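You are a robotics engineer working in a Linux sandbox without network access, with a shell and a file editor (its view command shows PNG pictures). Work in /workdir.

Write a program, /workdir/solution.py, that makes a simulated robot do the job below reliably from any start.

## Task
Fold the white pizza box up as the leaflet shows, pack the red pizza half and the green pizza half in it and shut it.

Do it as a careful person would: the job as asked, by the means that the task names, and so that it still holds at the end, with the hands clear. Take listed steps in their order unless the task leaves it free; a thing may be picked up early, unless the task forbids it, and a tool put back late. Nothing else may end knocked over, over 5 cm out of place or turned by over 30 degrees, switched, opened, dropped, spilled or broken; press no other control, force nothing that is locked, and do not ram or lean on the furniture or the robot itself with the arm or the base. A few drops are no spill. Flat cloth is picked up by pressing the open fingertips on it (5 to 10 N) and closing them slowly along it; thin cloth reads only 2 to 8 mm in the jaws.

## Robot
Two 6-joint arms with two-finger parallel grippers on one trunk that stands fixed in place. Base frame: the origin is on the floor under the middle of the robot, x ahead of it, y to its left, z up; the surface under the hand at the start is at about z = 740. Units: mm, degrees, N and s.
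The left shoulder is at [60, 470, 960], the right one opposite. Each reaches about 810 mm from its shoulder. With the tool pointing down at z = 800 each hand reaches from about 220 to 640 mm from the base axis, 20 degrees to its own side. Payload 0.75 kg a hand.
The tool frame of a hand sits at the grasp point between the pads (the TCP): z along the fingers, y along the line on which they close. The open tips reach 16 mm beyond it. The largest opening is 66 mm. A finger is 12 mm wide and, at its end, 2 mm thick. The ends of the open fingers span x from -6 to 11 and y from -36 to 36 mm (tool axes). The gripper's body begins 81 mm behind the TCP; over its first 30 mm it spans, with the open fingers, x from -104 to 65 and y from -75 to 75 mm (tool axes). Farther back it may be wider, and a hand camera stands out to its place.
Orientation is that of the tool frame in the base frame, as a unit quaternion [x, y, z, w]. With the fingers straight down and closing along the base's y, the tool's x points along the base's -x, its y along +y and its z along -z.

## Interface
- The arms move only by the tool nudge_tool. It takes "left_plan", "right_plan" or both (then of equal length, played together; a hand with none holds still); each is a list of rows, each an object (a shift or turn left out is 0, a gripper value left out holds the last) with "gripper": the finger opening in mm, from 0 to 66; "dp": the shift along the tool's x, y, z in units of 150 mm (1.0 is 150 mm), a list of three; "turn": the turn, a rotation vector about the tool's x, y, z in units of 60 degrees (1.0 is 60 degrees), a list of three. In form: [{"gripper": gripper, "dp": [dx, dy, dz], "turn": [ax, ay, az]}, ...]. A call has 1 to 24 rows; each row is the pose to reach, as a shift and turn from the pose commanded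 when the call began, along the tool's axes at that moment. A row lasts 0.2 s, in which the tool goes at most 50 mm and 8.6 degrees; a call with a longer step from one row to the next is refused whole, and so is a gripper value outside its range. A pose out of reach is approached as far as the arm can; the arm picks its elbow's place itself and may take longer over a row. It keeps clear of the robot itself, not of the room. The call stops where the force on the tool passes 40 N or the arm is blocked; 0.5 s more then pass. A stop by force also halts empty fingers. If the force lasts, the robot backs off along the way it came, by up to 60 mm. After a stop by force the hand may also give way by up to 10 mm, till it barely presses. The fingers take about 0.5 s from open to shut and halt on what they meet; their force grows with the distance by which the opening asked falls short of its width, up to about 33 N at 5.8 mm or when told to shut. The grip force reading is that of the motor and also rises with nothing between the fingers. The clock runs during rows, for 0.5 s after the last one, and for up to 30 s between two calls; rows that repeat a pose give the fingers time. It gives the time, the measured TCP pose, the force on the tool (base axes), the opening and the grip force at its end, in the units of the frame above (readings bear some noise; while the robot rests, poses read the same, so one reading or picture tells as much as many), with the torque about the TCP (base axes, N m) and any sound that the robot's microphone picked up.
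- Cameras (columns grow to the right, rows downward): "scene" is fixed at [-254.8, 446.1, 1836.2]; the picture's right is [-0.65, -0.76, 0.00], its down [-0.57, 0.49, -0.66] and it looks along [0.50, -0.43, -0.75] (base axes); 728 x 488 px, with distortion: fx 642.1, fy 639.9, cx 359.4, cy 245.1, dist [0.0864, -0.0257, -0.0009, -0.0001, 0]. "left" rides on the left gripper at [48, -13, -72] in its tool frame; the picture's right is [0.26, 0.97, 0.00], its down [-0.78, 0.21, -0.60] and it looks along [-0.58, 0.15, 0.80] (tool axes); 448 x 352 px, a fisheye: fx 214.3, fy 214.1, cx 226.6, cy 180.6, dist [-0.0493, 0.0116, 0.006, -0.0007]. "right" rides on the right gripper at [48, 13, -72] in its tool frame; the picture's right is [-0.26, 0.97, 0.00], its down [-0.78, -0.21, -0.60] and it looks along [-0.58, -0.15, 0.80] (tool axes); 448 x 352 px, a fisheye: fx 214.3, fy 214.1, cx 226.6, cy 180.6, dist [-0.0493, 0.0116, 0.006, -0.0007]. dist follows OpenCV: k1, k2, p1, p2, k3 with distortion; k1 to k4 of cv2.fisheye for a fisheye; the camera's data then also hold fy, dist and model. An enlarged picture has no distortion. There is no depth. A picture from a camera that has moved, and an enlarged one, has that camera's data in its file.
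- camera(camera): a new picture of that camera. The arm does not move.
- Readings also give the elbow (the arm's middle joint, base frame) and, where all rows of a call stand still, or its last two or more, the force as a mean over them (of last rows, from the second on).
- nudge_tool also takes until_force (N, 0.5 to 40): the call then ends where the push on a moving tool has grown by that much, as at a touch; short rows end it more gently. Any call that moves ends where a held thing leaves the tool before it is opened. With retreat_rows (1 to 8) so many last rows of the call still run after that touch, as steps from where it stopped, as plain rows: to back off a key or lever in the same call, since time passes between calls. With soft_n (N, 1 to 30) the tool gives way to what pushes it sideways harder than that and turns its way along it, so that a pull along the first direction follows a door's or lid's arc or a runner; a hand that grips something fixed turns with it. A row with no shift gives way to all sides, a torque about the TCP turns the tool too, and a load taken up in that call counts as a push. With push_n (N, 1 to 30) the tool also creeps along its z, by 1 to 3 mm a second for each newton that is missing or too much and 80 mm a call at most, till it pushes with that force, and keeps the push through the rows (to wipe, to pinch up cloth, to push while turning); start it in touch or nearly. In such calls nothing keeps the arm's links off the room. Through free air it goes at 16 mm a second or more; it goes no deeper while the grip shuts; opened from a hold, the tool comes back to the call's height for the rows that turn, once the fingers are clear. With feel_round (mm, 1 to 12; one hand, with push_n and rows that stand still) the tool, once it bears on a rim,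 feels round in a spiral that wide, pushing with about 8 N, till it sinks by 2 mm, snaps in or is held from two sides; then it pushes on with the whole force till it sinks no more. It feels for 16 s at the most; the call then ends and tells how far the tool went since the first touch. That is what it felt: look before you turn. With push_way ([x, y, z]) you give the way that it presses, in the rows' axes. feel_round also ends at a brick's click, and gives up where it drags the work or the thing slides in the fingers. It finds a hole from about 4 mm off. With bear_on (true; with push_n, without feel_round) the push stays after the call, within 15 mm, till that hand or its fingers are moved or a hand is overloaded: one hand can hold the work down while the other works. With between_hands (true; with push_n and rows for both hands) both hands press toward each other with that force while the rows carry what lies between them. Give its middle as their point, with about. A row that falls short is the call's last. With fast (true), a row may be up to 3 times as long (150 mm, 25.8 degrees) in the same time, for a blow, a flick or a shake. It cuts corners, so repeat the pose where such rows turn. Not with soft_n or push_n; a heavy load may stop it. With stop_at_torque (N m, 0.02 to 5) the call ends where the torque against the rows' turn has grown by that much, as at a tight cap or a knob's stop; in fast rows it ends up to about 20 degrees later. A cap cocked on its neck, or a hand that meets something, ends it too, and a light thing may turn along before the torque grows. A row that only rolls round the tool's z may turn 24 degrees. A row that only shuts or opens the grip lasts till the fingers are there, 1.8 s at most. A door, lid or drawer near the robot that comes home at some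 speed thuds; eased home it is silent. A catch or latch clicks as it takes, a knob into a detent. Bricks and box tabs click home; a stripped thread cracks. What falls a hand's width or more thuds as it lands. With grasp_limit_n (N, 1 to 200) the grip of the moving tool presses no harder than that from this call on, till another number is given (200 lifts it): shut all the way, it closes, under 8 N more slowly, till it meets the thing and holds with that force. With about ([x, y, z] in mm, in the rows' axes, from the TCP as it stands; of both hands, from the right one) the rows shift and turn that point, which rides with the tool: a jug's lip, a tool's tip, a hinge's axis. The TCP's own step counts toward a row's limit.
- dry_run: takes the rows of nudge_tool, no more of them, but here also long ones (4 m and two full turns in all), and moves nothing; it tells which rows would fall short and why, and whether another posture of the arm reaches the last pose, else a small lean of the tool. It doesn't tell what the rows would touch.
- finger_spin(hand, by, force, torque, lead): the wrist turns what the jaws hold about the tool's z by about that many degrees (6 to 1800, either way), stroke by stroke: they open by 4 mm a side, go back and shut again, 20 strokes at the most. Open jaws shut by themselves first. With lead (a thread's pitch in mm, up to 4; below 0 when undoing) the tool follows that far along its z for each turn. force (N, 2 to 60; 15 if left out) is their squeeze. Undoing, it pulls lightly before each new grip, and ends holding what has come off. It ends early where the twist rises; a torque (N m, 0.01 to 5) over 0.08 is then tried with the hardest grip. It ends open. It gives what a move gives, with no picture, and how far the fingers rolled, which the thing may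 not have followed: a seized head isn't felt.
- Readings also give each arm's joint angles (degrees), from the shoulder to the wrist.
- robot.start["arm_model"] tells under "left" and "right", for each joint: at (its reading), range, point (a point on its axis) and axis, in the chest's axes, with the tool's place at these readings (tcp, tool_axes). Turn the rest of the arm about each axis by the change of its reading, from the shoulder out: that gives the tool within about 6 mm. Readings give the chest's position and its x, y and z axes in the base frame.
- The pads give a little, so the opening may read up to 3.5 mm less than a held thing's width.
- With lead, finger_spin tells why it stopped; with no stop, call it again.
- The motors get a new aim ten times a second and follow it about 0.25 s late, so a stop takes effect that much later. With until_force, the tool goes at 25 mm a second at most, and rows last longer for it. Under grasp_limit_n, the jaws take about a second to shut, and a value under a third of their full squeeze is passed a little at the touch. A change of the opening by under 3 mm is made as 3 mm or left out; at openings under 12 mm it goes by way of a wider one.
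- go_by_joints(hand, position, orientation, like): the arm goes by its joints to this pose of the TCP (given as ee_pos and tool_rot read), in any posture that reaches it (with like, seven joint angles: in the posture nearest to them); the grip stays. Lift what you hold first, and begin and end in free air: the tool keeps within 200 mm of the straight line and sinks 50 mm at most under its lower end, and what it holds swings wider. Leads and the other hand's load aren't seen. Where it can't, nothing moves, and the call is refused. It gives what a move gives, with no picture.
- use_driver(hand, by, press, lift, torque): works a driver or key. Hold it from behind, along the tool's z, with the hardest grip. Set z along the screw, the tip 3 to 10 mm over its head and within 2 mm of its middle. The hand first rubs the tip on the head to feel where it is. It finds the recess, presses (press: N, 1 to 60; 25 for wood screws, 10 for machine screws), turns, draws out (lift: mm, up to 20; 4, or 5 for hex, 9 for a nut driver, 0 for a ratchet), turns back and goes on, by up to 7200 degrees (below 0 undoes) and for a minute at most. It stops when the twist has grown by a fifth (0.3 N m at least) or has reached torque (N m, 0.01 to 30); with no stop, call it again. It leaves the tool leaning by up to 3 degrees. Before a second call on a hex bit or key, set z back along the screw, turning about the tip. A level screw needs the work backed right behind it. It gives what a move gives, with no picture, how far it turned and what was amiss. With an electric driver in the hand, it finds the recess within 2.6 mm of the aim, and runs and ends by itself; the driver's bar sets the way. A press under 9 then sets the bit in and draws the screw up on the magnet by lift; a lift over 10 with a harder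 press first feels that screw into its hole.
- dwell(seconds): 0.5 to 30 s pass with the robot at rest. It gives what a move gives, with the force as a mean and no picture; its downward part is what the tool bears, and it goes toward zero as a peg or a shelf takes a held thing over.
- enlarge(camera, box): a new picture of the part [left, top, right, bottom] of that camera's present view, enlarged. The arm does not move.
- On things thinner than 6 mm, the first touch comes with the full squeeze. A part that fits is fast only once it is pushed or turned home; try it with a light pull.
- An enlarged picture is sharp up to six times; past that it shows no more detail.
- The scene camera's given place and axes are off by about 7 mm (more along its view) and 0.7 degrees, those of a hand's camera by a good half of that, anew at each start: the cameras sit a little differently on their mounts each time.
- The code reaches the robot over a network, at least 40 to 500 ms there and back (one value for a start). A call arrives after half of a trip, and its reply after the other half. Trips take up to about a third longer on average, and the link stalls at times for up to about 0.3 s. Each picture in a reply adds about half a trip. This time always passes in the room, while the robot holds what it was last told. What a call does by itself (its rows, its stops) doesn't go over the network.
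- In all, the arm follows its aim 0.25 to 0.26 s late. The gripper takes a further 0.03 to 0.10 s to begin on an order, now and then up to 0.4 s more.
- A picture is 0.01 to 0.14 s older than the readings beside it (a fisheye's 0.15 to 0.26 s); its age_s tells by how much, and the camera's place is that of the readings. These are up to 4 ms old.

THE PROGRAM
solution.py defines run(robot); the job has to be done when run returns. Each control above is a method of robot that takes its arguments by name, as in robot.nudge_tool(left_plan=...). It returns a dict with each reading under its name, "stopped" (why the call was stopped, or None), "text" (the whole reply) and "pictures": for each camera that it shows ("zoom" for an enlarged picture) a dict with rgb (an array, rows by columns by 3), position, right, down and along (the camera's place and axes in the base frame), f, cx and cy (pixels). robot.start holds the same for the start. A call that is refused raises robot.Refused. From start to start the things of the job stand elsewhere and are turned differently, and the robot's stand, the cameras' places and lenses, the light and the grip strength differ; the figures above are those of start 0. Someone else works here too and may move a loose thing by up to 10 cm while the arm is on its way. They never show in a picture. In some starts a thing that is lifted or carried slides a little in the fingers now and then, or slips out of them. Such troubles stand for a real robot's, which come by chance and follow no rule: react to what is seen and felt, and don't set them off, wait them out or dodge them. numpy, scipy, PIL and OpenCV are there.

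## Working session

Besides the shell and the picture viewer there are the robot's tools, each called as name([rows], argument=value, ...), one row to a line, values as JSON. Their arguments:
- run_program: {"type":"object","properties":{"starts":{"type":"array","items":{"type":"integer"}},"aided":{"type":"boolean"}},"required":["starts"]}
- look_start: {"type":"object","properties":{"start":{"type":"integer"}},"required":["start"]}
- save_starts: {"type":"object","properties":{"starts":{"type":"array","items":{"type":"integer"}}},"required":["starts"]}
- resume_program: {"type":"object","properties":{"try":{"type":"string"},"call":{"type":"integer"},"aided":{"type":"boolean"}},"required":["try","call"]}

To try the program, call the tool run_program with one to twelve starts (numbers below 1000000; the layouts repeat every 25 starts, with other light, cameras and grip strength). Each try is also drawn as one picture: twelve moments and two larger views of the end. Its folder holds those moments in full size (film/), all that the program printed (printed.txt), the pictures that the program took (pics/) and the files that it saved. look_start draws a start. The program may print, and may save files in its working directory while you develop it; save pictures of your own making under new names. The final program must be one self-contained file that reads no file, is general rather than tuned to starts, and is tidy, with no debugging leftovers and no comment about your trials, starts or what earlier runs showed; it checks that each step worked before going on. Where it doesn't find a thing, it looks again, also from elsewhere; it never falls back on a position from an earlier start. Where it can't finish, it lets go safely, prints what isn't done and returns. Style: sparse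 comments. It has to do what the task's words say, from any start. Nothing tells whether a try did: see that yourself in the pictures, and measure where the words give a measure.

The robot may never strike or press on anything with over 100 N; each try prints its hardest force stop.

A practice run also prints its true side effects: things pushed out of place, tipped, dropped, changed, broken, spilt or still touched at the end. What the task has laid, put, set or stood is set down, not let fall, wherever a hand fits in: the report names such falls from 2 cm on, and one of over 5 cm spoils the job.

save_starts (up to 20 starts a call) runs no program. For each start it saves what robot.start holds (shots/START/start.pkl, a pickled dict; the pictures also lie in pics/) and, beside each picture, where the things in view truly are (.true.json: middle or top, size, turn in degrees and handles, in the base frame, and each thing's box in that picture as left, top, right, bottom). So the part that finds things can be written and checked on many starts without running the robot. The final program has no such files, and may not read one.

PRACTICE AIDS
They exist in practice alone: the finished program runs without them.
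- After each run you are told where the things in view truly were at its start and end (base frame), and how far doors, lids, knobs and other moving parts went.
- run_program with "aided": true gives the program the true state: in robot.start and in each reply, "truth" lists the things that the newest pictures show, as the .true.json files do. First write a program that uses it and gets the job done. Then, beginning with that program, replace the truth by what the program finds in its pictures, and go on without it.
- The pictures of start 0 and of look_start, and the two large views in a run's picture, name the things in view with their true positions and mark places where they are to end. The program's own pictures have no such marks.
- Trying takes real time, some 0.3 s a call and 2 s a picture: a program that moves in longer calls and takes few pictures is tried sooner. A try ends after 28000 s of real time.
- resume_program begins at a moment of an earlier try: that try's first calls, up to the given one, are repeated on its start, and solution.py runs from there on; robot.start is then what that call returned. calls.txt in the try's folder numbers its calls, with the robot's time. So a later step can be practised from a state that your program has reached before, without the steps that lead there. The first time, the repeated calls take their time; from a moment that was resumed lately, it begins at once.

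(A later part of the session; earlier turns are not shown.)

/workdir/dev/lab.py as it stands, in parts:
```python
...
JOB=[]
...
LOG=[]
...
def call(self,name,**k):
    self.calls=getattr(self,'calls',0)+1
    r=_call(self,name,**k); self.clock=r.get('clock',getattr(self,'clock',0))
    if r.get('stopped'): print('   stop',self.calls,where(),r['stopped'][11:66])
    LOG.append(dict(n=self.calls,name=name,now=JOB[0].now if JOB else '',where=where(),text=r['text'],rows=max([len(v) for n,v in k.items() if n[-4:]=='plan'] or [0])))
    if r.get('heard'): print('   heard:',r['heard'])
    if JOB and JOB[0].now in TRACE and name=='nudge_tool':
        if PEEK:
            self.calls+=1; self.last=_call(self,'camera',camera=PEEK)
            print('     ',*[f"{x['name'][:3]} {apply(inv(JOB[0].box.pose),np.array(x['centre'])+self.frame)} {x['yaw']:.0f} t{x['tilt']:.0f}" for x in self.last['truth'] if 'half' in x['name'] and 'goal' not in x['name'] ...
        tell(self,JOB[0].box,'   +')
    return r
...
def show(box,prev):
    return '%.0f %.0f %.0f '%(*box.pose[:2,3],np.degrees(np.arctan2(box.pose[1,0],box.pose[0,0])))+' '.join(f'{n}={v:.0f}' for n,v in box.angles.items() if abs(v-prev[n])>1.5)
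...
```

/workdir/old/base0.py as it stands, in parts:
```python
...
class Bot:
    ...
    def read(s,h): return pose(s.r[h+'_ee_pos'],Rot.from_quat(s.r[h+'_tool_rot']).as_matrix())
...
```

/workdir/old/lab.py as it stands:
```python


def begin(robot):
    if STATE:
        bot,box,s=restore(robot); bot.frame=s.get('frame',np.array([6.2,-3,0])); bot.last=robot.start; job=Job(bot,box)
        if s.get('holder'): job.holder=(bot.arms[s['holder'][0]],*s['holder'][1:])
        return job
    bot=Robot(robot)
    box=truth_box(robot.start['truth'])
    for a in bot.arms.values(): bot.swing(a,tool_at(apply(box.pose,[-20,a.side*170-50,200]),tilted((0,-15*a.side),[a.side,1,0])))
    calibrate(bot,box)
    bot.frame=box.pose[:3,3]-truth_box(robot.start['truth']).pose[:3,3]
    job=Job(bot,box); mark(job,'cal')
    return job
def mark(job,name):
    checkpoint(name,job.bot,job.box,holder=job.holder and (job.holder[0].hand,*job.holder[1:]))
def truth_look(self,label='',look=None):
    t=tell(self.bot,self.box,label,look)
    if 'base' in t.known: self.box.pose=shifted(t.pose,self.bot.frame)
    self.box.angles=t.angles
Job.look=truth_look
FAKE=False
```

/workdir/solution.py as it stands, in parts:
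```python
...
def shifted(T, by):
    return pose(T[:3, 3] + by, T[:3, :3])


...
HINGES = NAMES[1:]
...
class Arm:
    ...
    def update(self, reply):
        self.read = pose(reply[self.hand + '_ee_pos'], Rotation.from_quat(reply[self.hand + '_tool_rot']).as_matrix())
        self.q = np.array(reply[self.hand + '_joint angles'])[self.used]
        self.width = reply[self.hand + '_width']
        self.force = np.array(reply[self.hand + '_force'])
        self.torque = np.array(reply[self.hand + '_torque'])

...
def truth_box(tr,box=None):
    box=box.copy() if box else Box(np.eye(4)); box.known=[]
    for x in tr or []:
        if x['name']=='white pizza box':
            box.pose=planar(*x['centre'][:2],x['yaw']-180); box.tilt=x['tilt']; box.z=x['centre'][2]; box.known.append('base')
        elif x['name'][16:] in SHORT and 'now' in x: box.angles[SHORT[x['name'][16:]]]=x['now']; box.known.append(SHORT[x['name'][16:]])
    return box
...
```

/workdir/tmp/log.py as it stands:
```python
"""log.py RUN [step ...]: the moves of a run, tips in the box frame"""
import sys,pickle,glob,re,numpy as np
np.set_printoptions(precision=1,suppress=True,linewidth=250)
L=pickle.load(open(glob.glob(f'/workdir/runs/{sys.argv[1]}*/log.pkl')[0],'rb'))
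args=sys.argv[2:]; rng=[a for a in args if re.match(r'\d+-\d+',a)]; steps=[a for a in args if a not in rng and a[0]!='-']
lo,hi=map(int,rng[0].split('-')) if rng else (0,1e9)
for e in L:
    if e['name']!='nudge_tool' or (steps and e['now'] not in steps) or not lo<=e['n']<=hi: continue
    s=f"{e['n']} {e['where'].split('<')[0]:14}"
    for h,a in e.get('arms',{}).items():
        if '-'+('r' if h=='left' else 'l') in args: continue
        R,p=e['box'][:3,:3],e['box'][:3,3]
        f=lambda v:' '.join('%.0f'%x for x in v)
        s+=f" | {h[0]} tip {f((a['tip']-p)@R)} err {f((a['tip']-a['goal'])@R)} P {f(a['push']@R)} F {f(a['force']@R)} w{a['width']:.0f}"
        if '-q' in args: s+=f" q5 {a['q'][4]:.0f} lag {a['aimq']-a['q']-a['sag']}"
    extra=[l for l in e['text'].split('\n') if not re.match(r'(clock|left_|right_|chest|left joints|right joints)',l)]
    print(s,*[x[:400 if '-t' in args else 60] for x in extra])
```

run_program(starts=[119,110,122,103], aided=true)

```text
start 119: the program ran to its end; ended at 1075 s after 620 calls; force stops 0; side effects: none; picture: runs/061_start119/film.png
truly, at the start (base frame, mm): white pizza box middle [299.0, 118.0, 741.0], turned -170.0 degrees; red pizza half middle [545.0, 37.0, 756.0], turned 78.0 degrees; white pizza box inside top [299.0, 117.0, 743.0], turned -170.0 degrees; green pizza half middle [526.0, -51.0, 756.0], turned -102.0 degrees; white pizza box left front ear middle [380.0, 228.0, 741.0], turned to -0.0 degrees (shut 90.0, open 0.0); white pizza box front wall middle [283.0, 209.0, 741.0], turned to -0.0 degrees (shut 90.0, open 0.0); white pizza box wall top middle [278.0, 234.0, 741.0], turned to -0.0 degrees (shut 90.0, open 0.0); white pizza box left side middle [396.0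, 136.0, 741.0], turned to -0.0 degrees (shut 90.0, open 0.0); white pizza box inner wall middle [274.0, 259.0, 741.0], turned to -0.0 degrees (shut 90.0, open 0.0); white pizza box right front ear middle [185.0, 194.0, 741.0], turned to -0.0 degrees (shut 90.0, open 0.0); parasol pole middle [493.0, -460.0, 806.0], turned -90.0 degrees; white pizza box left back ear middle [412.0, 46.0, 741.0], turned to 0.0 degrees (shut 90.0, open 0.0); white pizza box right side middle [201.0, 101.0, 741.0], turned to -0.0 degrees (shut 90.0, open 0.0); white pizza box back wall middle [315.0, 28.0, 741.0], turned to -0.0 degrees (shut 90.0, open 0.0); parasol canopy middle [348.0, -435.0, 760.0], turned -90.0 degrees; peg strip middle [493.0, -460.0, 748.0], turned 90.0 degrees
truly, at the end (base frame, mm): white pizza box middle [376.0, 29.0, 742.0], turned -179.0 degrees; red pizza half middle [547.0, 38.0, 756.0], turned 80.0 degrees; white pizza box inside top [376.0, 27.0, 743.0], turned -179.0 degrees; green pizza half middle [529.0, -51.0, 756.0], turned -101.0 degrees; white pizza box lid middle [379.0, -149.0, 742.0], turned to 0.1 degrees (shut 90.0, open 0.0); white pizza box left front ear middle [456.0, 125.0, 763.0], turned to 0.0 degrees (shut 90.0, open 0.0); white pizza box front wall middle [375.0, 121.0, 742.0], turned to 0.3 degrees (shut 90.0, open 0.0); white pizza box wall top middle [374.0, 147.0, 742.0], turned to 0.1 degrees (shut 90.0, open 0.0); white pizza box inner wall middle [374.0, 172.0, 742.0], turned to -0.0 degrees (shut 90.0, open 0.0); white pizza box right lid wing middle [290.0, -153.0, 742.0], turned to 0.1 degrees (shut 90.0, open 0.0); white pizza box lid flap middle [380.0, -231.0, 742.0], turned to 0.1 degrees (shut 90.0, open 0.0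); white pizza box left back ear middle [458.0, -61.0, 764.0], turned to 1.3 degrees (shut 90.0, open 0.0); white pizza box left side middle [457.0, 30.0, 764.0], turned to 77.8 degrees (shut 90.0, open 0.0); white pizza box back wall middle [377.0, -63.0, 742.0], turned to -0.1 degrees (shut 90.0, open 0.0); white pizza box left lid wing middle [468.0, -151.0, 742.0], turned to 0.1 degrees (shut 90.0, open 0.0); white pizza box right front ear middle [276.0, 122.0, 742.0], turned to 0.3 degrees (shut 90.0, open 0.0)
truly, parts that move: white pizza box left front ear turns from 90 (shut) to 0 (open) degrees: -0 at the start, -0 to -0 on the way, 0 at the end; white pizza box front wall turns from 90 (shut) to 0 (open) degrees: -0 at the start, -0 to 0.3 on the way, 0.3 at the end; white pizza box wall top turns from 90 (shut) to 0 (open) degrees: -0 at the start, -0 to 0.1 on the way, 0.1 at the end; white pizza box left side turns from 90 (shut) to 0 (open) degrees: -0 at the start, -0 to 133 on the way, 77.8 at the end; white pizza box inner wall turns from 90 (shut) to 0 (open) degrees: -0 at the start, -0 to -0 on the way, -0 at the end; white pizza box right front ear turns from 90 (shut) to 0 (open) degrees: -0 at the start, -0 to 0.4 on the way, 0.3 at the end; white pizza box left back ear turns from 90 (shut) to 0 (open) degrees: 0 at the start, 0 to 2.5 on the way, 1.3 at the end; white pizza box right side turns from 90 (shut) to 0 (open) degrees: -0 at the start, -0 to 0.1 on the way, 0.1 at the end
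calibration 0.78 [5, 5]
3 start | 304 115 10 
near 370 board 464
5 place | 324 40 1 
7 place | 323 27 -1 
10 sideL | 321 29 1 sideL=78
12 place | 383 27 1 
14 place | 382 26 2 
16 place | 383 25 1 
18 place | 381 27 2 
20 place | 383 25 1 
22 place | 383 25 1 
24 place | 384 25 1 
26 place | 383 26 1 
28 place | 383 25 1 
30 place | 382 24 1 
32 place | 382 26 2 
34 place | 381 27 3 
36 place | 383 25 1 
38 place | 382 27 1 
40 place | 383 26 1 
42 place | 382 26 2 
44 place | 382 27 2 
46 place | 384 25 1 
48 place | 382 23 1 
50 place | 384 25 2 
52 place | 383 24 1 
54 place | 384 23 1 
56 place | 383 24 1 
58 place | 383 27 1 
60 place | 381 25 1 
62 place | 382 25 2 
64 place | 383 24 1 
66 place | 381 26 1 
FAILED place
! 381 26 1 sideL=78

start 110: the program ran to its end; ended at 836 s after 523 calls; force stops 0; side effects: none; picture: runs/061_start110/film.png
truly, at the start (base frame, mm): white pizza box middle [440.0, -41.0, 741.0], turned -168.0 degrees; red pizza half middle [654.0, -171.0, 756.0], turned -86.0 degrees; white pizza box inside top [441.0, -43.0, 743.0], turned -168.0 degrees; green pizza half middle [648.0, -81.0, 756.0], turned 94.0 degrees; white pizza box right front ear middle [324.0, 30.0, 741.0], turned to -0.0 degrees (shut 90.0, open 0.0); white pizza box inner wall middle [410.0, 99.0, 741.0], turned to 0.0 degrees (shut 90.0, open 0.0); white pizza box wall top middle [416.0, 74.0, 741.0], turned to -0.0 degrees (shut 90.0, open 0.0); white pizza box front wall middle [421.0, 49.0, 741.0], turned to -0.0 degrees (shut 90.0, open 0.0); white pizza box right side middle [343.0, -62.0, 741.0], turned to -0.0 degrees (shut 90.0, open 0.0); white pizza box right back ear middle [363.0, -151.0, 741.0], turned to 0.0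 degrees (shut 90.0, open 0.0); white pizza box right lid wing middle [392.0, -237.0, 741.0], turned to 0.0 degrees (shut 90.0, open 0.0); white pizza box left front ear middle [517.0, 72.0, 741.0], turned to -0.0 degrees (shut 90.0, open 0.0); white pizza box back wall middle [460.0, -131.0, 741.0], turned to -0.0 degrees (shut 90.0, open 0.0); white pizza box lid middle [478.0, -215.0, 741.0], turned to -0.0 degrees (shut 90.0, open 0.0); white pizza box left side middle [537.0, -20.0, 741.0], turned to -0.0 degrees (shut 90.0, open 0.0); white pizza box lid flap middle [495.0, -295.0, 741.0], turned to 0.0 degrees (shut 90.0, open 0.0)
truly, at the end (base frame, mm): white pizza box middle [328.0, 7.0, 741.0], turned 179.0 degrees; red pizza half middle [364.0, 5.0, 751.0], turned -2.0 degrees; white pizza box inside top [328.0, 5.0, 743.0], turned 179.0 degrees; green pizza half middle [654.0, -76.0, 756.0], turned 82.0 degrees; white pizza box lid flap middle [326.0, -185.0, 876.0], turned to 58.8 degrees (shut 90.0, open 0.0); white pizza box lid middle [327.0, -143.0, 814.0], turned to 6.7 degrees (shut 90.0, open 0.0); white pizza box right lid wing middle [254.0, -133.0, 828.0], turned to 88.4 degrees (shut 90.0, open 0.0); white pizza box left lid wing middle [399.0, -134.0, 828.0], turned to 90.4 degrees (shut 90.0, open 0.0); white pizza box wall top middle [329.0, 73.0, 787.0], turned to 89.0 degrees (shut 90.0, open 0.0); white pizza box front wall middle [329.0, 76.0, 764.0], turned to 89.4 degrees (shut 90.0, open 0.0); white pizza box inner wall middle [329.0, 69.0, 764.0], turned to 90.1 degrees (shut 90.0, open 0.0); white pizza box right front ear middle [281.0, 73.0, 764.0], turned to 89.6 degrees (shut 90.0, open 0.0); white pizza box left front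 ear middle [377.0, 72.0, 764.0], turned to 89.6 degrees (shut 90.0, open 0.0); white pizza box back wall middle [327.0, -80.0, 755.0], turned to 37.8 degrees (shut 90.0, open 0.0); white pizza box right side middle [252.0, 8.0, 764.0], turned to 90.1 degrees (shut 90.0, open 0.0); white pizza box right back ear middle [277.0, -57.0, 764.0], turned to 91.5 degrees (shut 90.0, open 0.0)
truly, parts that move: white pizza box right front ear turns from 90 (shut) to 0 (open) degrees: -0 at the start, -69 to 158.4 on the way, 89.6 at the end; white pizza box inner wall turns from 90 (shut) to 0 (open) degrees: 0 at the start, 0 to 109.3 on the way, 90.1 at the end; white pizza box wall top turns from 90 (shut) to 0 (open) degrees: -0 at the start, -0 to 97.5 on the way, 89 at the end; white pizza box front wall turns from 90 (shut) to 0 (open) degrees: -0 at the start, -0 to 90.5 on the way, 89.4 at the end; white pizza box right side turns from 90 (shut) to 0 (open) degrees: -0 at the start, -0 to 157.7 on the way, 90.1 at the end; white pizza box right back ear turns from 90 (shut) to 0 (open) degrees: 0 at the start, -68.9 to 157 on the way, 91.5 at the end; white pizza box right lid wing turns from 90 (shut) to 0 (open) degrees: 0 at the start, 0 to 151.1 on the way, 88.4 at the end; white pizza box left front ear turns from 90 (shut) to 0 (open) degrees: -0 at the start, -74.4 to 151.3 on the way, 89.6 at the end
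calibration 0.52 [5, 5]
3 start | 440 -38 12 
near 367 board 588
5 place | 382 21 3 
8 sideL | 381 23 4 sideL=94 fearL=-40 bearL=-40
10 place | 371 27 0 sideL=90
13 sideR | 377 26 0 sideR=94 fearR=-37 bearR=-37
15 place | 372 28 -1 
18 bearR | 372 28 -1 sideR=87 bearR=92
21 fearR | 372 29 -1 fearR=93
24 bearL | 372 28 -1 sideL=88 bearL=91
27 fearL | 372 27 -1 sideL=86 fearL=88
30 front | 376 26 -1 front=90 top=78 inner=101 sideL=90 sideR=90 fearR=90
   heard: click, click
32 top | 376 26 -1 top=92 inner=88
34 place | 376 98 -1 
37 wingL | 380 95 -2 wingL=90
39 place | 368 97 -1 
42 wingR | 369 97 0 wingR=88
45 flap | 369 96 0 flap=59
48 back | 369 96 0 back=40 lid=8
50 place | 329 10 -1 back=38
53 red | 328 10 -1  [ 7. -1.  3.  0.] [320. -88.   8.  95.]
55 aside | 328 10 -1  [36. -2.  3. -1.] [320. -88.   8.  95.]
   stop 503 pack:1078 row 3 (right hand): the held thing left the tool; the c
green: stopped in row 3 (right hand): the held thing left the tool; the commanded pose is now the measured one
57 green | 328 10 -1  [36. -2.  3. -1.] [326. -83.   8.  83.]
green: no hand reaches it
58 green | 328 10 -1  [36. -2.  3. -1.] [326. -83.   8.  83.]
green: no hand reaches it
59 green | 328 10 -1  [36. -2.  3. -1.] [326. -83.   8.  83.]
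green: no hand reaches it
60 green | 328 10 -1  [36. -2.  3. -1.] [326. -83.   8.  83.]
FAILED green
! 328 10 -1 front=89 top=89 inner=90 back=38 lid=7 flap=59 sideL=90 sideR=90 fearL=90 fearR=90 bearL=91 bearR=92 wingL=90 wingR=88

start 122: the program ran to its end; ended at 1154 s after 781 calls; force stops 0; side effects: none; picture: runs/061_start122/film.png
truly, at the start (base frame, mm): white pizza box middle [336.0, 144.0, 741.0], turned 156.0 degrees; red pizza half middle [543.0, 122.0, 756.0], turned 100.0 degrees; white pizza box inside top [335.0, 142.0, 743.0], turned 156.0 degrees; green pizza half middle [558.0, 33.0, 756.0], turned -80.0 degrees; parasol pole middle [493.0, -460.0, 806.0], turned -90.0 degrees; white pizza box front wall middle [373.0, 227.0, 741.0], turned to -0.0 degrees (shut 90.0, open 0.0); white pizza box wall top middle [384.0, 251.0, 741.0], turned to -0.0 degrees (shut 90.0, open 0.0); white pizza box inner wall middle [394.0, 274.0, 741.0], turned to -0.0 degrees (shut 90.0, open 0.0); white pizza box right front ear middle [284.0, 270.0, 741.0], turned to -0.0 degrees (shut 90.0, open 0.0); white pizza box right side middle [245.0, 184.0, 741.0], turned to 0.0 degrees (shut 90.0, open 0.0); white pizza box left front ear middle [465.0, 189.0, 741.0], turned to -0.0 degrees (shut 90.0, open 0.0); parasol canopy middle [348.0, -435.0, 760.0], turned -90.0 degrees; white pizza box left side middle [426.0, 103.0, 741.0], turned to -0.0 degrees (shut 90.0, open 0.0); peg strip middle [493.0, -460.0, 748.0], turned 90.0 degrees; white pizza box back wall middle [298.0, 60.0, 741.0], turned to -0.0 degrees (shut 90.0, open 0.0); picnic table leaflet middle [697.0, -630.0, 873.0], turned -90.0 degrees
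truly, at the end (base frame, mm): white pizza box middle [330.0, 8.0, 741.0], turned 180.0 degrees; white pizza box inside top [330.0, 6.0, 743.0], turned 180.0 degrees; white pizza box wall top middle [330.0, 74.0, 787.0], turned to 89.8 degrees (shut 90.0, open 0.0); white pizza box front wall middle [330.0, 77.0, 764.0], turned to 89.3 degrees (shut 90.0, open 0.0); white pizza box inner wall middle [330.0, 70.0, 764.0], turned to 89.3 degrees (shut 90.0, open 0.0); white pizza box right front ear middle [283.0, 74.0, 764.0], turned to 89.6 degrees (shut 90.0, open 0.0); white pizza box lid flap middle [330.0, 66.0, 762.0], turned to 84.0 degrees (shut 90.0, open 0.0); white pizza box lid middle [330.0, 1.0, 783.0], turned to 95.5 degrees (shut 90.0, open 0.0); white pizza box right lid wing middle [259.0, 3.0, 766.0], turned to 92.2 degrees (shut 90.0, open 0.0); white pizza box back wall middle [330.0, -62.0, 764.0], turned to 87.4 degrees (shut 90.0, open 0.0); white pizza box right side middle [254.0, 8.0, 764.0], turned to 90.1 degrees (shut 90.0, open 0.0); white pizza box right back ear middle [279.0, -58.0, 764.0], turned to 89.4 degrees (shut 90.0, open 0.0); white pizza box left side middle [407.0, 8.0, 764.0], turned to 89.7 degrees (shut 90.0, open 0.0); toy serving board middle [551.0, 76.0, 744.0], turned -81.0 degrees; parasol canopy middle [348.0, -435.0, 760.0], turned -90.0 degrees; parasol pole middle [493.0, -460.0, 806.0], turned -90.0 degrees
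truly, parts that move: white pizza box front wall turns from 90 (shut) to 0 (open) degrees: -0 at the start, -0 to 90.7 on the way, 89.3 at the end; white pizza box wall top turns from 90 (shut) to 0 (open) degrees: -0 at the start, -0 to 97.2 on the way, 89.8 at the end; white pizza box inner wall turns from 90 (shut) to 0 (open) degrees: -0 at the start, -0 to 109 on the way, 89.3 at the end; white pizza box right front ear turns from 90 (shut) to 0 (open) degrees: -0 at the start, -66.9 to 158.8 on the way, 89.6 at the end; white pizza box right side turns from 90 (shut) to 0 (open) degrees: 0 at the start, 0 to 157.1 on the way, 90.1 at the end; white pizza box left front ear turns from 90 (shut) to 0 (open) degrees: -0 at the start, -74.4 to 151.9 on the way, 89.6 at the end; white pizza box left side turns from 90 (shut) to 0 (open) degrees: -0 at the start, -0 to 159.4 on the way, 89.7 at the end; white pizza box back wall turns from 90 (shut) to 0 (open) degrees: -0 at the start, -0.6 to 90.6 on the way, 87.4 at the end
calibration 2.13 [5, 5]
3 start | 335 144 -24 
near 373 board 477
5 place | 341 44 -7 
7 place | 338 30 -2 
10 sideL | 336 33 0 sideL=76
12 place | 385 25 -1 
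14 place | 384 29 0 
16 place | 386 26 0 
18 place | 381 28 0 
21 sideR | 384 29 0 sideR=93 fearR=-36 bearR=-36
23 place | 386 27 0 
25 place | 384 26 -1 
27 place | 383 29 0 
29 place | 381 28 0 
32 bearR | 381 27 0 sideR=86 bearR=93
35 fearR | 381 27 0 fearR=93
37 place | 340 27 0 
39 place | 338 28 0 
42 sideL | 338 29 0 sideL=95 fearL=-41
45 bearL | 338 29 0 sideL=91 bearL=-41
48 bearL | 338 28 0 bearL=87
51 fearL | 338 28 0 sideL=85 fearL=89
   stop 480 fold_front:1159 row 4 (left hand): the held thing left the tool; the co
54 front | 339 27 0 front=90 top=78 inner=100 sideL=90 sideR=90 fearR=90
   heard: click, click
56 top | 339 28 0 top=92 inner=87
58 place | 333 97 -1 
61 wingL | 337 94 -2 wingL=95
63 place | 376 97 -1 
66 wingR | 376 97 0 wingR=87
69 wingR | 375 97 0 wingR=93
72 flap | 375 98 0 flap=52
75 back | 375 98 0 back=41 lid=3
77 place | 331 9 0 back=39
80 red | 331 9 0  [ 5. -3.  3.  0.] [227.  23.   8. -81.]
82 aside | 331 9 0  [36. -3.  3. -1.] [227.  23.   8. -81.]
85 green | 330 10 0  [36. -4.  3. -1.] [ -37.   -5.    3. -179.]
88 lid | 329 8 0 back=87 lid=96 flap=84 bearR=89 [36. -3.  3. -1.] [ -37.   -4.    3. -179.]
! 329 8 0 front=89 top=90 inner=89 back=87 lid=96 flap=84 sideL=90 sideR=90 fearL=90 fearR=90 bearL=87 bearR=89 wingL=94 wingR=92

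start 103: the program ran to its end; ended at 878 s after 438 calls; force stops 3, the hardest at 48 N; side effects: none; picture: runs/061_start103/film.png
truly, at the start (base frame, mm): white pizza box middle [410.0, -54.0, 741.0], turned -148.0 degrees; red pizza half middle [601.0, 150.0, 756.0], turned 96.0 degrees; white pizza box inside top [411.0, -56.0, 743.0], turned -148.0 degrees; green pizza half middle [610.0, 60.0, 756.0], turned -84.0 degrees; white pizza box right side middle [326.0, -106.0, 741.0], turned to -0.0 degrees (shut 90.0, open 0.0); white pizza box right back ear middle [374.0, -184.0, 741.0], turned to 0.0 degrees (shut 90.0, open 0.0); white pizza box inner wall middle [335.0, 68.0, 741.0], turned to 0.0 degrees (shut 90.0, open 0.0); white pizza box wall top middle [349.0, 46.0, 741.0], turned to -0.0 degrees (shut 90.0, open 0.0); white pizza box right front ear middle [277.0, -26.0, 741.0], turned to -0.0 degrees (shut 90.0, open 0.0); white pizza box front wall middle [362.0, 24.0, 741.0], turned to -0.0 degrees (shut 90.0, open 0.0); white pizza box back wall middle [459.0, -132.0, 741.0], turned to -0.0 degrees (shut 90.0, open 0.0); white pizza box left front ear middle [445.0, 78.0, 741.0], turned to -0.0 degrees (shut 90.0, open 0.0); white pizza box right lid wing middle [430.0, -255.0, 741.0], turned to 0.0 degrees (shut 90.0, open 0.0); white pizza box lid middle [504.0, -206.0, 741.0], turned to -0.0 degrees (shut 90.0, open 0.0); white pizza box left side middle [495.0, -2.0, 741.0], turned to -0.0 degrees (shut 90.0, open 0.0); white pizza box left back ear middle [542.0, -80.0, 741.0], turned to 0.0 degrees (shut 90.0, open 0.0)
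truly, at the end (base frame, mm): white pizza box middle [360.0, 29.0, 742.0], turned 180.0 degrees; red pizza half middle [601.0, 150.0, 756.0], turned 96.0 degrees; white pizza box inside top [360.0, 27.0, 743.0], turned 180.0 degrees; green pizza half middle [610.0, 60.0, 756.0], turned -84.0 degrees; white pizza box inner wall middle [360.0, 148.0, 796.0], turned to -2.3 degrees (shut 90.0, open 0.0); white pizza box wall top middle [360.0, 130.0, 777.0], turned to -0.8 degrees (shut 90.0, open 0.0); white pizza box right front ear middle [311.0, 94.0, 766.0], turned to 91.9 degrees (shut 90.0, open 0.0); white pizza box front wall middle [360.0, 113.0, 758.0], turned to 48.3 degrees (shut 90.0, open 0.0); white pizza box right side middle [282.0, 29.0, 765.0], turned to 86.3 degrees (shut 90.0, open 0.0); white pizza box left front ear middle [408.0, 95.0, 764.0], turned to 89.3 degrees (shut 90.0, open 0.0); white pizza box right lid wing middle [270.0, -152.0, 742.0], turned to 0.6 degrees (shut 90.0, open 0.0); white pizza box lid middle [359.0, -150.0, 742.0], turned to 0.9 degrees (shut 90.0, open 0.0); white pizza box right back ear middle [307.0, -37.0, 766.0], turned to 90.2 degrees (shut 90.0, open 0.0); white pizza box lid flap middle [359.0, -232.0, 742.0], turned to 1.0 degrees (shut 90.0, open 0.0); white pizza box back wall middle [360.0, -63.0, 742.0], turned to -1.3 degrees (shut 90.0, open 0.0); white pizza box left side middle [436.0, 28.0, 765.0], turned to 90.0 degrees (shut 90.0, open 0.0)
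truly, parts that move: white pizza box right side turns from 90 (shut) to 0 (open) degrees: -0 at the start, -0 to 156.3 on the way, 86.3 at the end; white pizza box right back ear turns from 90 (shut) to 0 (open) degrees: 0 at the start, -64.5 to 155.5 on the way, 90.2 at the end; white pizza box inner wall turns from 90 (shut) to 0 (open) degrees: 0 at the start, -17.5 to 48 on the way, -2.3 at the end; white pizza box wall top turns from 90 (shut) to 0 (open) degrees: -0 at the start, -6.7 to 17.5 on the way, -0.8 at the end; white pizza box right front ear turns from 90 (shut) to 0 (open) degrees: -0 at the start, -64.5 to 157.4 on the way, 91.9 at the end; white pizza box front wall turns from 90 (shut) to 0 (open) degrees: -0 at the start, -0.1 to 91.4 on the way, 48.3 at the end; white pizza box back wall turns from 90 (shut) to 0 (open) degrees: -0 at the start, -16.5 to 3.5 on the way, -1.3 at the end; white pizza box left front ear turns from 90 (shut) to 0 (open) degrees: -0 at the start, -75.6 to 154 on the way, 89.3 at the end
calibration 0.53 [5, 5]
3 start | 410 -56 32 
near 367 board 539
5 place | 380 19 5 
7 place | 376 25 2 
10 sideL | 375 28 3 sideL=95 fearL=-42 bearL=-42
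13 sideR | 377 28 3 sideR=93 fearR=-35 bearR=-35
15 place | 368 26 0 sideL=90
18 bearR | 368 26 0 sideR=87 bearR=92
21 fearR | 368 26 0 fearR=92
24 bearL | 368 26 0 sideL=84 bearL=88
27 fearL | 369 27 0 sideL=87 fearL=90
30 front | 373 -11 0 front=47 inner=18 sideL=90
32 place | 360 27 0 sideL=89
   stop 320 fold_front:1163 row 9 (left hand): the force on the tool passed its lim
front: stopped in row 9 (left hand): the force on the tool passed its limit at 41 N (the readings are from after the stop); the commanded pose is now the measured one
35 front | 334 13 -2 front=44 top=-0 inner=-1 sideL=91
37 place | 359 28 0 
   stop 373 fold_front:1163 row 9 (left hand): the force on the tool passed its lim
front: stopped in row 9 (left hand): the force on the tool passed its limit at 45 N (the readings are from after the stop); the commanded pose is now the measured one
40 front | 333 18 -3 
   stop 412 fold_front:1163 row 9 (left hand): the force on the tool passed its lim
front: stopped in row 9 (left hand): the force on the tool passed its limit at 48 N (the readings are from after the stop); the commanded pose is now the measured one
   heard: thud
43 front | 326 15 -1 front=48
45 place | 360 27 0 
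FAILED front
! 360 27 0 front=48 inner=-2 sideL=90 sideR=86 fearL=89 fearR=92 bearL=87 bearR=90
```

```bash
cd /workdir
python3 tmp/log.py 061_start103 front 240-300 | cut -c1-200
```

```text
240 scoop:911      | l tip 5 134 17 err 0 -2 1 P 0 0 0 F 2 -2 3 w66
241 scoop:911      | l tip 3 136 14 err -2 1 -2 P 0 0 0 F -1 1 1 w66
242 scoop:911      | l tip 4 136 15 err -0 0 -1 P 0 0 0 F 3 -2 -5 w66
243 scoop:912      | l tip 4 131 4 err -1 0 -0 P 0 -16 -7 F -0 13 -1 w66 | r tip -1 -26 6 err -0 0 0 P 0 8 -18 F -1 -8 16 w0
244 scoop:920      | l tip 5 124 28 err 0 -2 4 P 0 -16 2 F -2 15 -3 w66 | r tip -1 -26 6 err 0 -0 -0 P 0 8 -18 F 0 -8 17 w0
245 scoop:920      | l tip 4 109 44 err -0 -14 14 P 0 -16 2 F -1 9 4 w66 | r tip -1 -26 6 err -0 -0 -0 P 0 8 -18 F 2 -5 16 w0
246 scoop:927      | l tip 6 140 44 err 1 -1 -1 P 0 0 0 F 5 -6 -3 w66 | r tip -1 -26 6 err 0 0 -0 P 0 0 -18 F -1 -0 24 w0
247 fold_front:1147 | l tip 5 173 31 err 2 0 -0 P 0 0 0 F 0 -2 3 w0
248 fold_front:1148 | l tip 4 173 4 err 0 1 0 P 0 0 0 F -4 1 5 w0
249 fold_front:1149 | l tip 2 70 86 err 2 -1 1 P 0 -2 0 F -5 7 2 w0 | r tip -1 -26 6 err 0 0 -0 P 0 1 -18 F -0 -3 20 w0
250 fold_front:1151 | l tip 1 73 85 err 1 -3 1 P 0 -2 0 F 5 -5 -2 w11 | r tip -1 -26 6 err 0 0 -0 P 0 1 -18 F 2 -0 18 w0
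251 fold_front:1151 | l tip 0 77 84 err 0 -4 3 P 0 -2 0 F 5 -5 -0 w22 | r tip -1 -26 6 err 0 0 -0 P 0 1 -18 F 5 4 16 w0
252 fold_front:1151 | l tip -1 83 80 err -1 -3 0 P 0 -2 0 F 5 -6 -3 w33 | r tip -1 -26 6 err 0 0 -0 P 0 1 -18 F -0 -1 16 w0
253 fold_front:1151 | l tip -1 88 78 err -1 -3 -0 P 0 -2 0 F 6 -7 -3 w44 | r tip -1 -26 6 err 0 0 -0 P 0 1 -18 F -2 -4 17 w0
254 fold_front:1151 | l tip -1 93 76 err -1 -3 0 P 0 -2 0 F 6 -6 -3 w55 | r tip -1 -26 6 err 0 0 -0 P 0 1 -18 F -2 -3 17 w0
255 fold_front:1151 | l tip -1 97 75 err -1 -4 0 P 0 -2 0 F 6 -6 -3 w66 | r tip -1 -26 6 err 0 0 -0 P 0 1 -18 F -1 -3 17 w0
256 fold_front:1152 | l tip -0 68 15 err -0 4 -6 P 0 2 -3 F 0 -2 4 w66 | r tip -1 -26 6 err 0 0 -0 P 0 -1 -18 F 0 2 23 w0
257 fold_front:1154 | l tip 0 64 23 err 0 3 -3 P 0 0 -1 F -4 8 1 w56 | r tip -1 -26 6 err 0 0 -0 P 0 -0 -18 F 2 1 18 w0
258 fold_front:1154 | l tip 2 61 22 err 2 5 -2 P 0 1 -1 F -4 8 2 w48 | r tip -1 -26 6 err 0 0 -0 P 0 -0 -18 F 0 -2 16 w0
259 fold_front:1154 | l tip 4 58 16 err 4 5 -2 P 0 1 -1 F -3 8 3 w41 | r tip -1 -26 6 err 0 0 -0 P 0 -0 -18 F -1 -2 17 w0
260 fold_front:1154 | l tip 3 60 7 err 3 5 -2 P 0 1 -1 F -5 10 2 w36 | r tip -1 -26 6 err 0 0 -0 P 0 -0 -18 F -2 -1 16 w0
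261 fold_front:1159 | l tip 4 61 8 err 4 4 -1 P 0 0 0 F 6 -4 -2 w28 | r tip -1 -26 6 err 0 0 -0 P 0 0 -18 F -2 -3 15 w0
262 fold_front:1159 | l tip 5 68 8 err 5 9 -1 P 0 0 3 F 5 -0 -0 w2 | r tip -0 -27 6 err 0 -1 -0 P 0 0 -18 F 1 -3 20 w0
263 fold_front:1163 | l tip 5 68 8 err 5 2 -1 P 0 0 -27 F 4 -3 34 w2 | r tip -0 -27 6 err 1 -1 -0 P 0 0 -18 F -2 -4 21 w0
264 fold_front:1164 | l tip 3 68 7 err 3 2 -2 P 0 0 0 F 2 1 -5 w26 | r tip -0 -27 6 err 1 -1 -0 P 0 0 -18 F -2 -4 23 w0
265 fold_front:1165 | l tip 1 68 65 err 1 2 -4 P 0 0 0 F 0 1 -5 w26 | r tip -0 -27 6 err 1 -1 -0 P 0 0 -18 F -2 -4 21 w0
266 release:893    | r tip -2 -27 12 err -2 -1 -6 P 0 0 0 F 6 4 -6 w0
267 hover:875      | l tip 1 66 124 err 1 -0 -2 P 0 0 0 F -0 -0 -4 w26 | r tip -2 -27 70 err -1 -2 -5 P 0 0 0 F 0 -0 -4 w0
268 hover:876      | l tip -15 79 194 err 0 -1 -1 P 0 0 0 F 5 -7 -1 w26 | r tip -17 -171 192 err -2 -1 -3 P 0 0 0 F 7 7 0 w0
269 withdraw:794   | l tip -16 79 193 err -1 -1 -2 P 0 0 0 F 4 -6 -1 w66 | r tip -16 -170 195 err -1 -0 -0 P 0 0 0 F 0 -1 -4 w66
290 hover:876      | r tip -1 -26 103 err -1 -0 -2 P 0 0 0 F -6 -7 2 w0 | l tip 4 134 107 err -1 -1 2 P 0 0 0 F 2 -2 1 w66
293 pin:884        | r tip -2 -27 16 err -1 -1 -0 P 0 0 0 F -6 -5 3 w0
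294 pin:884        | r tip -1 -25 15 err -0 1 -1 P 0 0 0 F -6 -6 3 w0
295 pin:886        | r tip -0 -25 6 err 0 1 0 P 0 0 -18 F 1 4 23 w0
296 pin:887        | l tip 4 135 22 err -1 -0 3 P 0 0 0 F 0 1 4 w66
297 pin:887        | l tip 5 134 21 err 1 -1 2 P 0 0 0 F -3 3 2 w66
298 pin:887        | l tip 5 134 20 err 0 -1 1 P 0 0 0 F -3 2 2 w66
299 pin:887        | l tip 5 134 20 err 0 -1 1 P 0 0 0 F -0 0 3 w66
```

```bash
cd /workdir && python3 tmp/log.py 061_start119 place 95-125 | cut -c1-150; python3 tmp/log.py 061_start110 green 488-506 | cut -c1-150
```

```text
95 carry:1002     | l tip 136 -6 29 err -1 -1 1 P 0 0 0 F -10 9 4 w2
96 carry:1002     | l tip 137 -5 29 err -0 -1 0 P 0 0 0 F 2 -2 3 w2
97 carry:1003     | l tip 137 -4 28 err 1 1 -1 P 0 0 0 F 4 -5 -0 w30
98 hover:875      | l tip 136 -3 69 err -1 2 -6 P 0 0 0 F 1 -1 -4 w30 | r tip -18 -172 193 err -1 -0 -2 P 0 0 0 F -0 -2 0 w66
99 hover:876      | l tip -12 81 194 err 1 1 -1 P 0 0 0 F 5 -6 -0 w30 | r tip -18 -170 193 err -1 -0 -2 P 0 0 0 F -3 -5 1 w66
100 withdraw:794   | l tip -13 80 194 err 0 0 -1 P 0 0 0 F 4 -6 -2 w66 | r tip -17 -170 195 err -0 -0 0 P 0 0 0 F 1 2 -3 w66
103 hover:876      | l tip 83 2 74 err 1 2 -1 P 0 0 0 F -11 10 1 w30
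104 carry:997      | l tip 84 2 73 err 2 2 -1 P 0 0 0 F -8 10 1 w30
105 carry:997      | l tip 85 -1 76 err 3 -1 2 P 0 0 0 F 5 -5 0 w30
106 carry:997      | l tip 82 1 73 err -1 1 -1 P 0 0 0 F 4 -2 2 w30
107 carry:997      | l tip 82 1 74 err -0 1 0 P 0 0 0 F -10 10 1 w30
109 carry:999      | l tip 82 1 30 err -0 1 1 P 0 0 0 F 2 -0 2 w30
110 carry:1000     | l tip 80 -2 30 err -2 -2 1 P 0 0 0 F -2 3 6 w2
111 carry:1002     | l tip 79 -1 30 err 4 -0 1 P 0 0 0 F 11 -11 -0 w2
112 carry:1002     | l tip 77 -1 30 err 3 1 1 P 0 0 0 F 12 -9 -0 w2
113 carry:1002     | l tip 76 -0 30 err 1 1 1 P 0 0 0 F -2 2 4 w2
114 carry:1002     | l tip 76 -0 30 err 1 1 1 P 0 0 0 F -2 4 5 w2
115 carry:1003     | l tip 72 -4 26 err -3 -2 -3 P 0 0 0 F -3 3 1 w30
116 hover:875      | l tip 68 -1 67 err -7 1 -8 P 0 0 0 F 0 -1 -6 w30 | r tip -79 -167 195 err 0 -1 0 P 0 0 0 F -1 -1 2 w66
117 hover:876      | l tip -15 78 192 err -2 -2 -3 P 0 0 0 F 7 -6 -1 w30 | r tip -19 -172 195 err -1 -2 -0 P 0 0 0 F -4 -4 -1 w66
118 withdraw:794   | l tip -14 79 192 err -2 -1 -3 P 0 0 0 F 6 -6 0 w66 | r tip -19 -172 194 err -1 -2 -1 P 0 0 0 F -5 -6 -1 w66
121 hover:876      | l tip 78 0 72 err -4 0 -3 P 0 0 0 F -10 9 1 w30
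122 carry:997      | l tip 78 1 70 err -4 1 -3 P 0 0 0 F -11 9 0 w30
123 carry:997      | l tip 81 -1 71 err -2 -1 -3 P 0 0 0 F -1 1 2 w30
124 carry:997      | l tip 81 1 71 err -2 1 -3 P 0 0 0 F -6 4 -1 w30
125 carry:997      | l tip 82 -1 75 err -1 -1 1 P 0 0 0 F -6 5 -1 w30
490 hover:876      | l tip -2 246 200 err 1 1 0 P 0 0 0 F 7 -5 0 w66
491 hover:876      | r tip 309 -90 179 err -0 -2 1 P 0 0 0 F -6 -4 0 w66
492 pack:1069      | r tip 319 -81 69 err 1 2 7 P 0 0 0 F 1 0 3 w66
493 pack:1069      | r tip 316 -83 62 err -1 -0 -0 P 0 0 0 F -11 -10 2 w66
495 pack:1071      | r tip 317 -81 39 err -0 1 2 P 0 0 0 F -4 -3 2 w66
496 pack:1071      | r tip 317 -84 36 err -0 -2 -2 P 0 0 0 F -12 -9 2 w66
497 pack:1071      | r tip 316 -83 35 err -1 -0 -2 P 0 0 0 F 1 1 -1 w66
498 pack:1071      | r tip 316 -82 35 err -1 0 -2 P 0 0 0 F 2 2 -3 w66
499 pack:1072      | r tip 317 -82 19 err 0 1 2 P 0 0 0 F -7 -6 3 w66
500 pack:1072      | r tip 317 -83 16 err -0 -0 -1 P 0 0 0 F -15 -11 4 w66
501 pack:1072      | r tip 317 -83 16 err -0 -0 -1 P 0 0 0 F -1 -1 -1 w66
502 pack:1073      | r tip 317 -83 17 err -0 0 -1 P 0 0 0 F -2 -3 0 w49
503 pack:1078      | r tip 315 -84 51 err 0 0 0 P 0 0 0 F 6 4 0 w0 stopped in row 3 (right hand): the held thing left the tool;
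504 pack:1084      | r tip 314 -84 51 err -1 -0 -0 P 0 0 0 F -9 -7 1 w53
505 hover:875      | l tip -2 246 201 err 0 0 0 P 0 0 0 F 3 -2 2 w66 | r tip 301 -93 172 err -2 -1 -7 P 0 0 0 F -1 -1 -5 w53
506 hover:876      | l tip -19 80 193 err -2 -0 -2 P 0 0 0 F -4 7 -1 w66 | r tip -12 -171 196 err 1 -1 1 P 0 0 0 F 6 6 -0 w53
```

```bash
cd /workdir && ./mk @061_start103/27 "TRACE=('front',)" "STOP='front'"
```

```text
061_start103 call 229 clock 478.5 [['229', '479.7', 's', 'camera']]
```

resume_program(try="061_start103", call=229, aided=true)

```text
start 103: the program ran to its end; ended at 566 s after 39 calls; force stops 0; side effects: none; picture: runs/062_start103/film.png
truly, at the start (base frame, mm): white pizza box middle [410.0, -54.0, 741.0], turned -148.0 degrees; red pizza half middle [601.0, 150.0, 756.0], turned 96.0 degrees; white pizza box inside top [411.0, -56.0, 743.0], turned -148.0 degrees; green pizza half middle [610.0, 60.0, 756.0], turned -84.0 degrees; white pizza box right side middle [326.0, -106.0, 741.0], turned to -0.0 degrees (shut 90.0, open 0.0); white pizza box right back ear middle [374.0, -184.0, 741.0], turned to 0.0 degrees (shut 90.0, open 0.0); white pizza box inner wall middle [335.0, 68.0, 741.0], turned to 0.0 degrees (shut 90.0, open 0.0); white pizza box wall top middle [349.0, 46.0, 741.0], turned to -0.0 degrees (shut 90.0, open 0.0); white pizza box right front ear middle [277.0, -26.0, 741.0], turned to -0.0 degrees (shut 90.0, open 0.0); white pizza box front wall middle [362.0, 24.0, 741.0], turned to -0.0 degrees (shut 90.0, open 0.0); white pizza box back wall middle [459.0, -132.0, 741.0], turned to -0.0 degrees (shut 90.0, open 0.0); white pizza box left front ear middle [445.0, 78.0, 741.0], turned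 to -0.0 degrees (shut 90.0, open 0.0); white pizza box right lid wing middle [430.0, -255.0, 741.0], turned to 0.0 degrees (shut 90.0, open 0.0); white pizza box lid middle [504.0, -206.0, 741.0], turned to -0.0 degrees (shut 90.0, open 0.0); white pizza box left side middle [495.0, -2.0, 741.0], turned to -0.0 degrees (shut 90.0, open 0.0); white pizza box left back ear middle [542.0, -80.0, 741.0], turned to 0.0 degrees (shut 90.0, open 0.0)
truly, at the end (base frame, mm): white pizza box middle [373.0, 28.0, 742.0], turned 180.0 degrees; red pizza half middle [601.0, 150.0, 756.0], turned 96.0 degrees; white pizza box inside top [373.0, 26.0, 743.0], turned 180.0 degrees; green pizza half middle [610.0, 60.0, 756.0], turned -84.0 degrees; white pizza box wall top middle [374.0, 94.0, 787.0], turned to 80.5 degrees (shut 90.0, open 0.0); white pizza box inner wall middle [374.0, 90.0, 765.0], turned to 98.5 degrees (shut 90.0, open 0.0); white pizza box front wall middle [374.0, 97.0, 764.0], turned to 89.4 degrees (shut 90.0, open 0.0); white pizza box right front ear middle [326.0, 94.0, 764.0], turned to 89.6 degrees (shut 90.0, open 0.0); white pizza box lid middle [373.0, -150.0, 742.0], turned to -0.0 degrees (shut 90.0, open 0.0); white pizza box right side middle [297.0, 28.0, 764.0], turned to 90.4 degrees (shut 90.0, open 0.0); white pizza box right back ear middle [322.0, -37.0, 764.0], turned to 91.4 degrees (shut 90.0, open 0.0); white pizza box right lid wing middle [284.0, -153.0, 742.0], turned to 0.1 degrees (shut 90.0, open 0.0); white pizza box left side middle [449.0, 28.0, 764.0], turned to 91.6 degrees (shut 90.0, open 0.0); white pizza box back wall middle [373.0, -64.0, 742.0], turned to 0.0 degrees (shut 90.0, open 0.0); white pizza box lid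 flap middle [373.0, -232.0, 742.0], turned to 0.0 degrees (shut 90.0, open 0.0); white pizza box left back ear middle [424.0, -39.0, 763.0], turned to 88.2 degrees (shut 90.0, open 0.0)
truly, parts that move: white pizza box right side turns from 90 (shut) to 0 (open) degrees: -0 at the start, -0 to 156.3 on the way, 90.4 at the end; white pizza box right back ear turns from 90 (shut) to 0 (open) degrees: 0 at the start, -64.5 to 155.5 on the way, 91.4 at the end; white pizza box inner wall turns from 90 (shut) to 0 (open) degrees: 0 at the start, 0 to 109.2 on the way, 98.5 at the end; white pizza box wall top turns from 90 (shut) to 0 (open) degrees: -0 at the start, -0 to 97.8 on the way, 80.5 at the end; white pizza box right front ear turns from 90 (shut) to 0 (open) degrees: -0 at the start, -64.5 to 157.4 on the way, 89.6 at the end; white pizza box front wall turns from 90 (shut) to 0 (open) degrees: -0 at the start, -0 to 90.6 on the way, 89.4 at the end; white pizza box back wall turns from 90 (shut) to 0 (open) degrees: -0 at the start, -0.2 to 0.5 on the way, 0 at the end; white pizza box left front ear turns from 90 (shut) to 0 (open) degrees: -0 at the start, -75.6 to 154 on the way, 89.6 at the end
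ideR=90.3 fearL=89.8 fearR=89.5 | l [ 1.6 54.8 25.6] F[-4.  7.  4.] w47 | r [ -0.1 -25.7   6. ] F[ 2.  1. 15.] w0 
   + | box [ 4. -1.] 0 front=87.8 top=97.8 inner=31.8 sideL=91.6 sideR=90.4 fearL=89.7 fearR=89.5 | l [ 1.8 50.4 19.1] F[-2.  4.  4.] w41 | r [ -0.  -25.6   5.8] F[ 2. -1. 17.] w0 
   + | box [ 4. -1.] 0 front=88.1 top=97.3 inner=44.6 sideL=91.6 sideR=90.4 fearL=89.6 fearR=89.5 | l [ 0.6 53.2  9.5] F[-5.  4.  4.] w37 | r [ -0.1 -25.7   5.8] F[-4. -4. 22.] w0 
   + | box [ 4. -1.] 0 front=88.5 top=97.8 inner=55.2 sideL=91.6 sideR=90.4 fearL=89.6 fearR=89.5 | l [ 0.2 56.3  8.7] F[ 6. -6.  0.] w28 | r [ -0.1 -25.7   6. ] F[ 0.  1. 14.] w0 
   + | box [ 4. -1.] 0 front=88.6 top=90.6 inner=70.4 sideL=91.6 sideR=90.4 fearL=89.6 fearR=89.5 | l [ 0.5 58.9  8.7] F[ 6. -4. -1.] w21 | r [ -0.  -25.8   5.8] F[ 0. -2. 18.] w0 
   + | box [ 4. -1.] 0 front=89.9 top=71.0 inner=109.2 sideL=91.6 sideR=90.4 fearL=89.6 fearR=89.6 | l [ 0.5 64.9  8.9] F[ 1. -1. -3.] w9 | r [  0.2 -26.    5.8] F[-3. -4. 22.] w0 
   heard: click, click
   + | box [ 4. -1.] 0 front=89.6 top=80.4 inner=100.1 sideL=91.6 sideR=90.4 fearL=89.6 fearR=89.6 | l [ 1.  65.2  8.1] F[-2.  1. 30.] w9 | r [  0.2 -25.8   5.7] F[-2. -2. 23.] w0 click, click
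   + | box [ 4. -1.] 0 front=89.4 top=80.5 inner=98.5 sideL=91.6 sideR=90.4 fearL=89.6 fearR=89.6 | l [ 2.5 66.2  6.6] F[ 2. -3. -4.] w26 | r [  0.2 -25.9   5.8] F[-6. -8. 23.] w0 
   + | box [ 4. -1.] 0 front=89.4 top=80.5 inner=98.5 sideL=91.6 sideR=90.4 fearL=89.6 fearR=89.6 | l [-0.2 66.4 65.9] F[ 0.  0. -5.] w26 | r [  0.1 -25.8   5.9] F[ 6.  4. 16.] w0 
   + | box [ 4. -1.] 0 front=89.4 top=80.5 inner=98.5 sideL=91.6 sideR=90.4 fearL=89.6 fearR=89.6 | l [-0.5 66.6 66.4] F[-0. -1. -5.] w26 | r [ -1.9 -26.8  12.8] F[ 6.  5. -6.] w0 
   + | box [ 4. -1.] 0 front=89.4 top=80.5 inner=98.5 sideL=91.6 sideR=90.4 fearL=89.6 fearR=89.6 | l [ -0.6  64.8 122.9] F[ 0. -0. -4.] w26 | r [ -0.5 -26.2  71.2] F[ 1. -0. -4.] w0 
   + | box [ 4. -1.] 0 front=89.4 top=80.5 inner=98.5 sideL=91.6 sideR=90.4 fearL=89.6 fearR=89.6 | l [-16.   80.2 192.6] F[ 3. -4. -2.] w26 | r [ -15.9 -169.6  192.9] F[ 6.  8. -1.] w0 
   + | box [ 4. -1.] 0 front=89.4 top=80.5 inner=98.5 sideL=91.6 sideR=90.4 fearL=89.6 fearR=89.6 | l [-15.5  80.2 192.6] F[ 3. -4. -2.] w66 | r [ -16.2 -170.6  193.3] F[-2. -1. -2.] w66 
30 front | 373 26 0 front=89 top=80 inner=98 sideL=92 sideR=90 fearR=90
! 373 26 0 front=89 top=80 inner=98 sideL=92 sideR=90 fearL=90 fearR=90 bearL=88 bearR=91
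```

```bash
cd /workdir && python3 - <<'E'
s=open('dev/lab.py').read()
s=s.replace("    if r.get('heard'): print","    if JOB and r.get('truth') and hasattr(JOB[0],'tbox'):\n        t=truth_box(r['truth'],JOB[0].tbox); LOG[-1]['truth']=(shifted(t.pose,self.frame),{k:t.angles[k] for k in t.known if k!='base'})\n    if r.get('heard'): print")
open('dev/lab.py','w').write(s)
s=open('tmp/log.py').read()
s=s.replace("    extra=[","""    if 'truth' in e and 'box' in e:
        T,A=e['truth']; d=(T[:3,3]-e['box'][:3,3])@e['box'][:3,:3]; ch={k:v for k,v in A.items() if abs(v-prev.get(k,v))>1.5}; prev.update({k:v for k,v in A.items() if k in ch or k not in prev})
        s+=' || %.0f %.0f '%tuple(d[:2])+' '.join(f'{k}={v:.0f}' for k,v in ch.items())
    extra=[""").replace("for e in L:","prev={}\nfor e in L:")
open('tmp/log.py','w').write(s)
E
./mk && cat >> solution.py <<'E'

def run(robot):
    t=truth_box(robot.start['truth']); print(show(t,dict.fromkeys(HINGES,0)))
    for c in ('left','scene'): robot.camera(camera=c)
E
```

```text
(no output)
```

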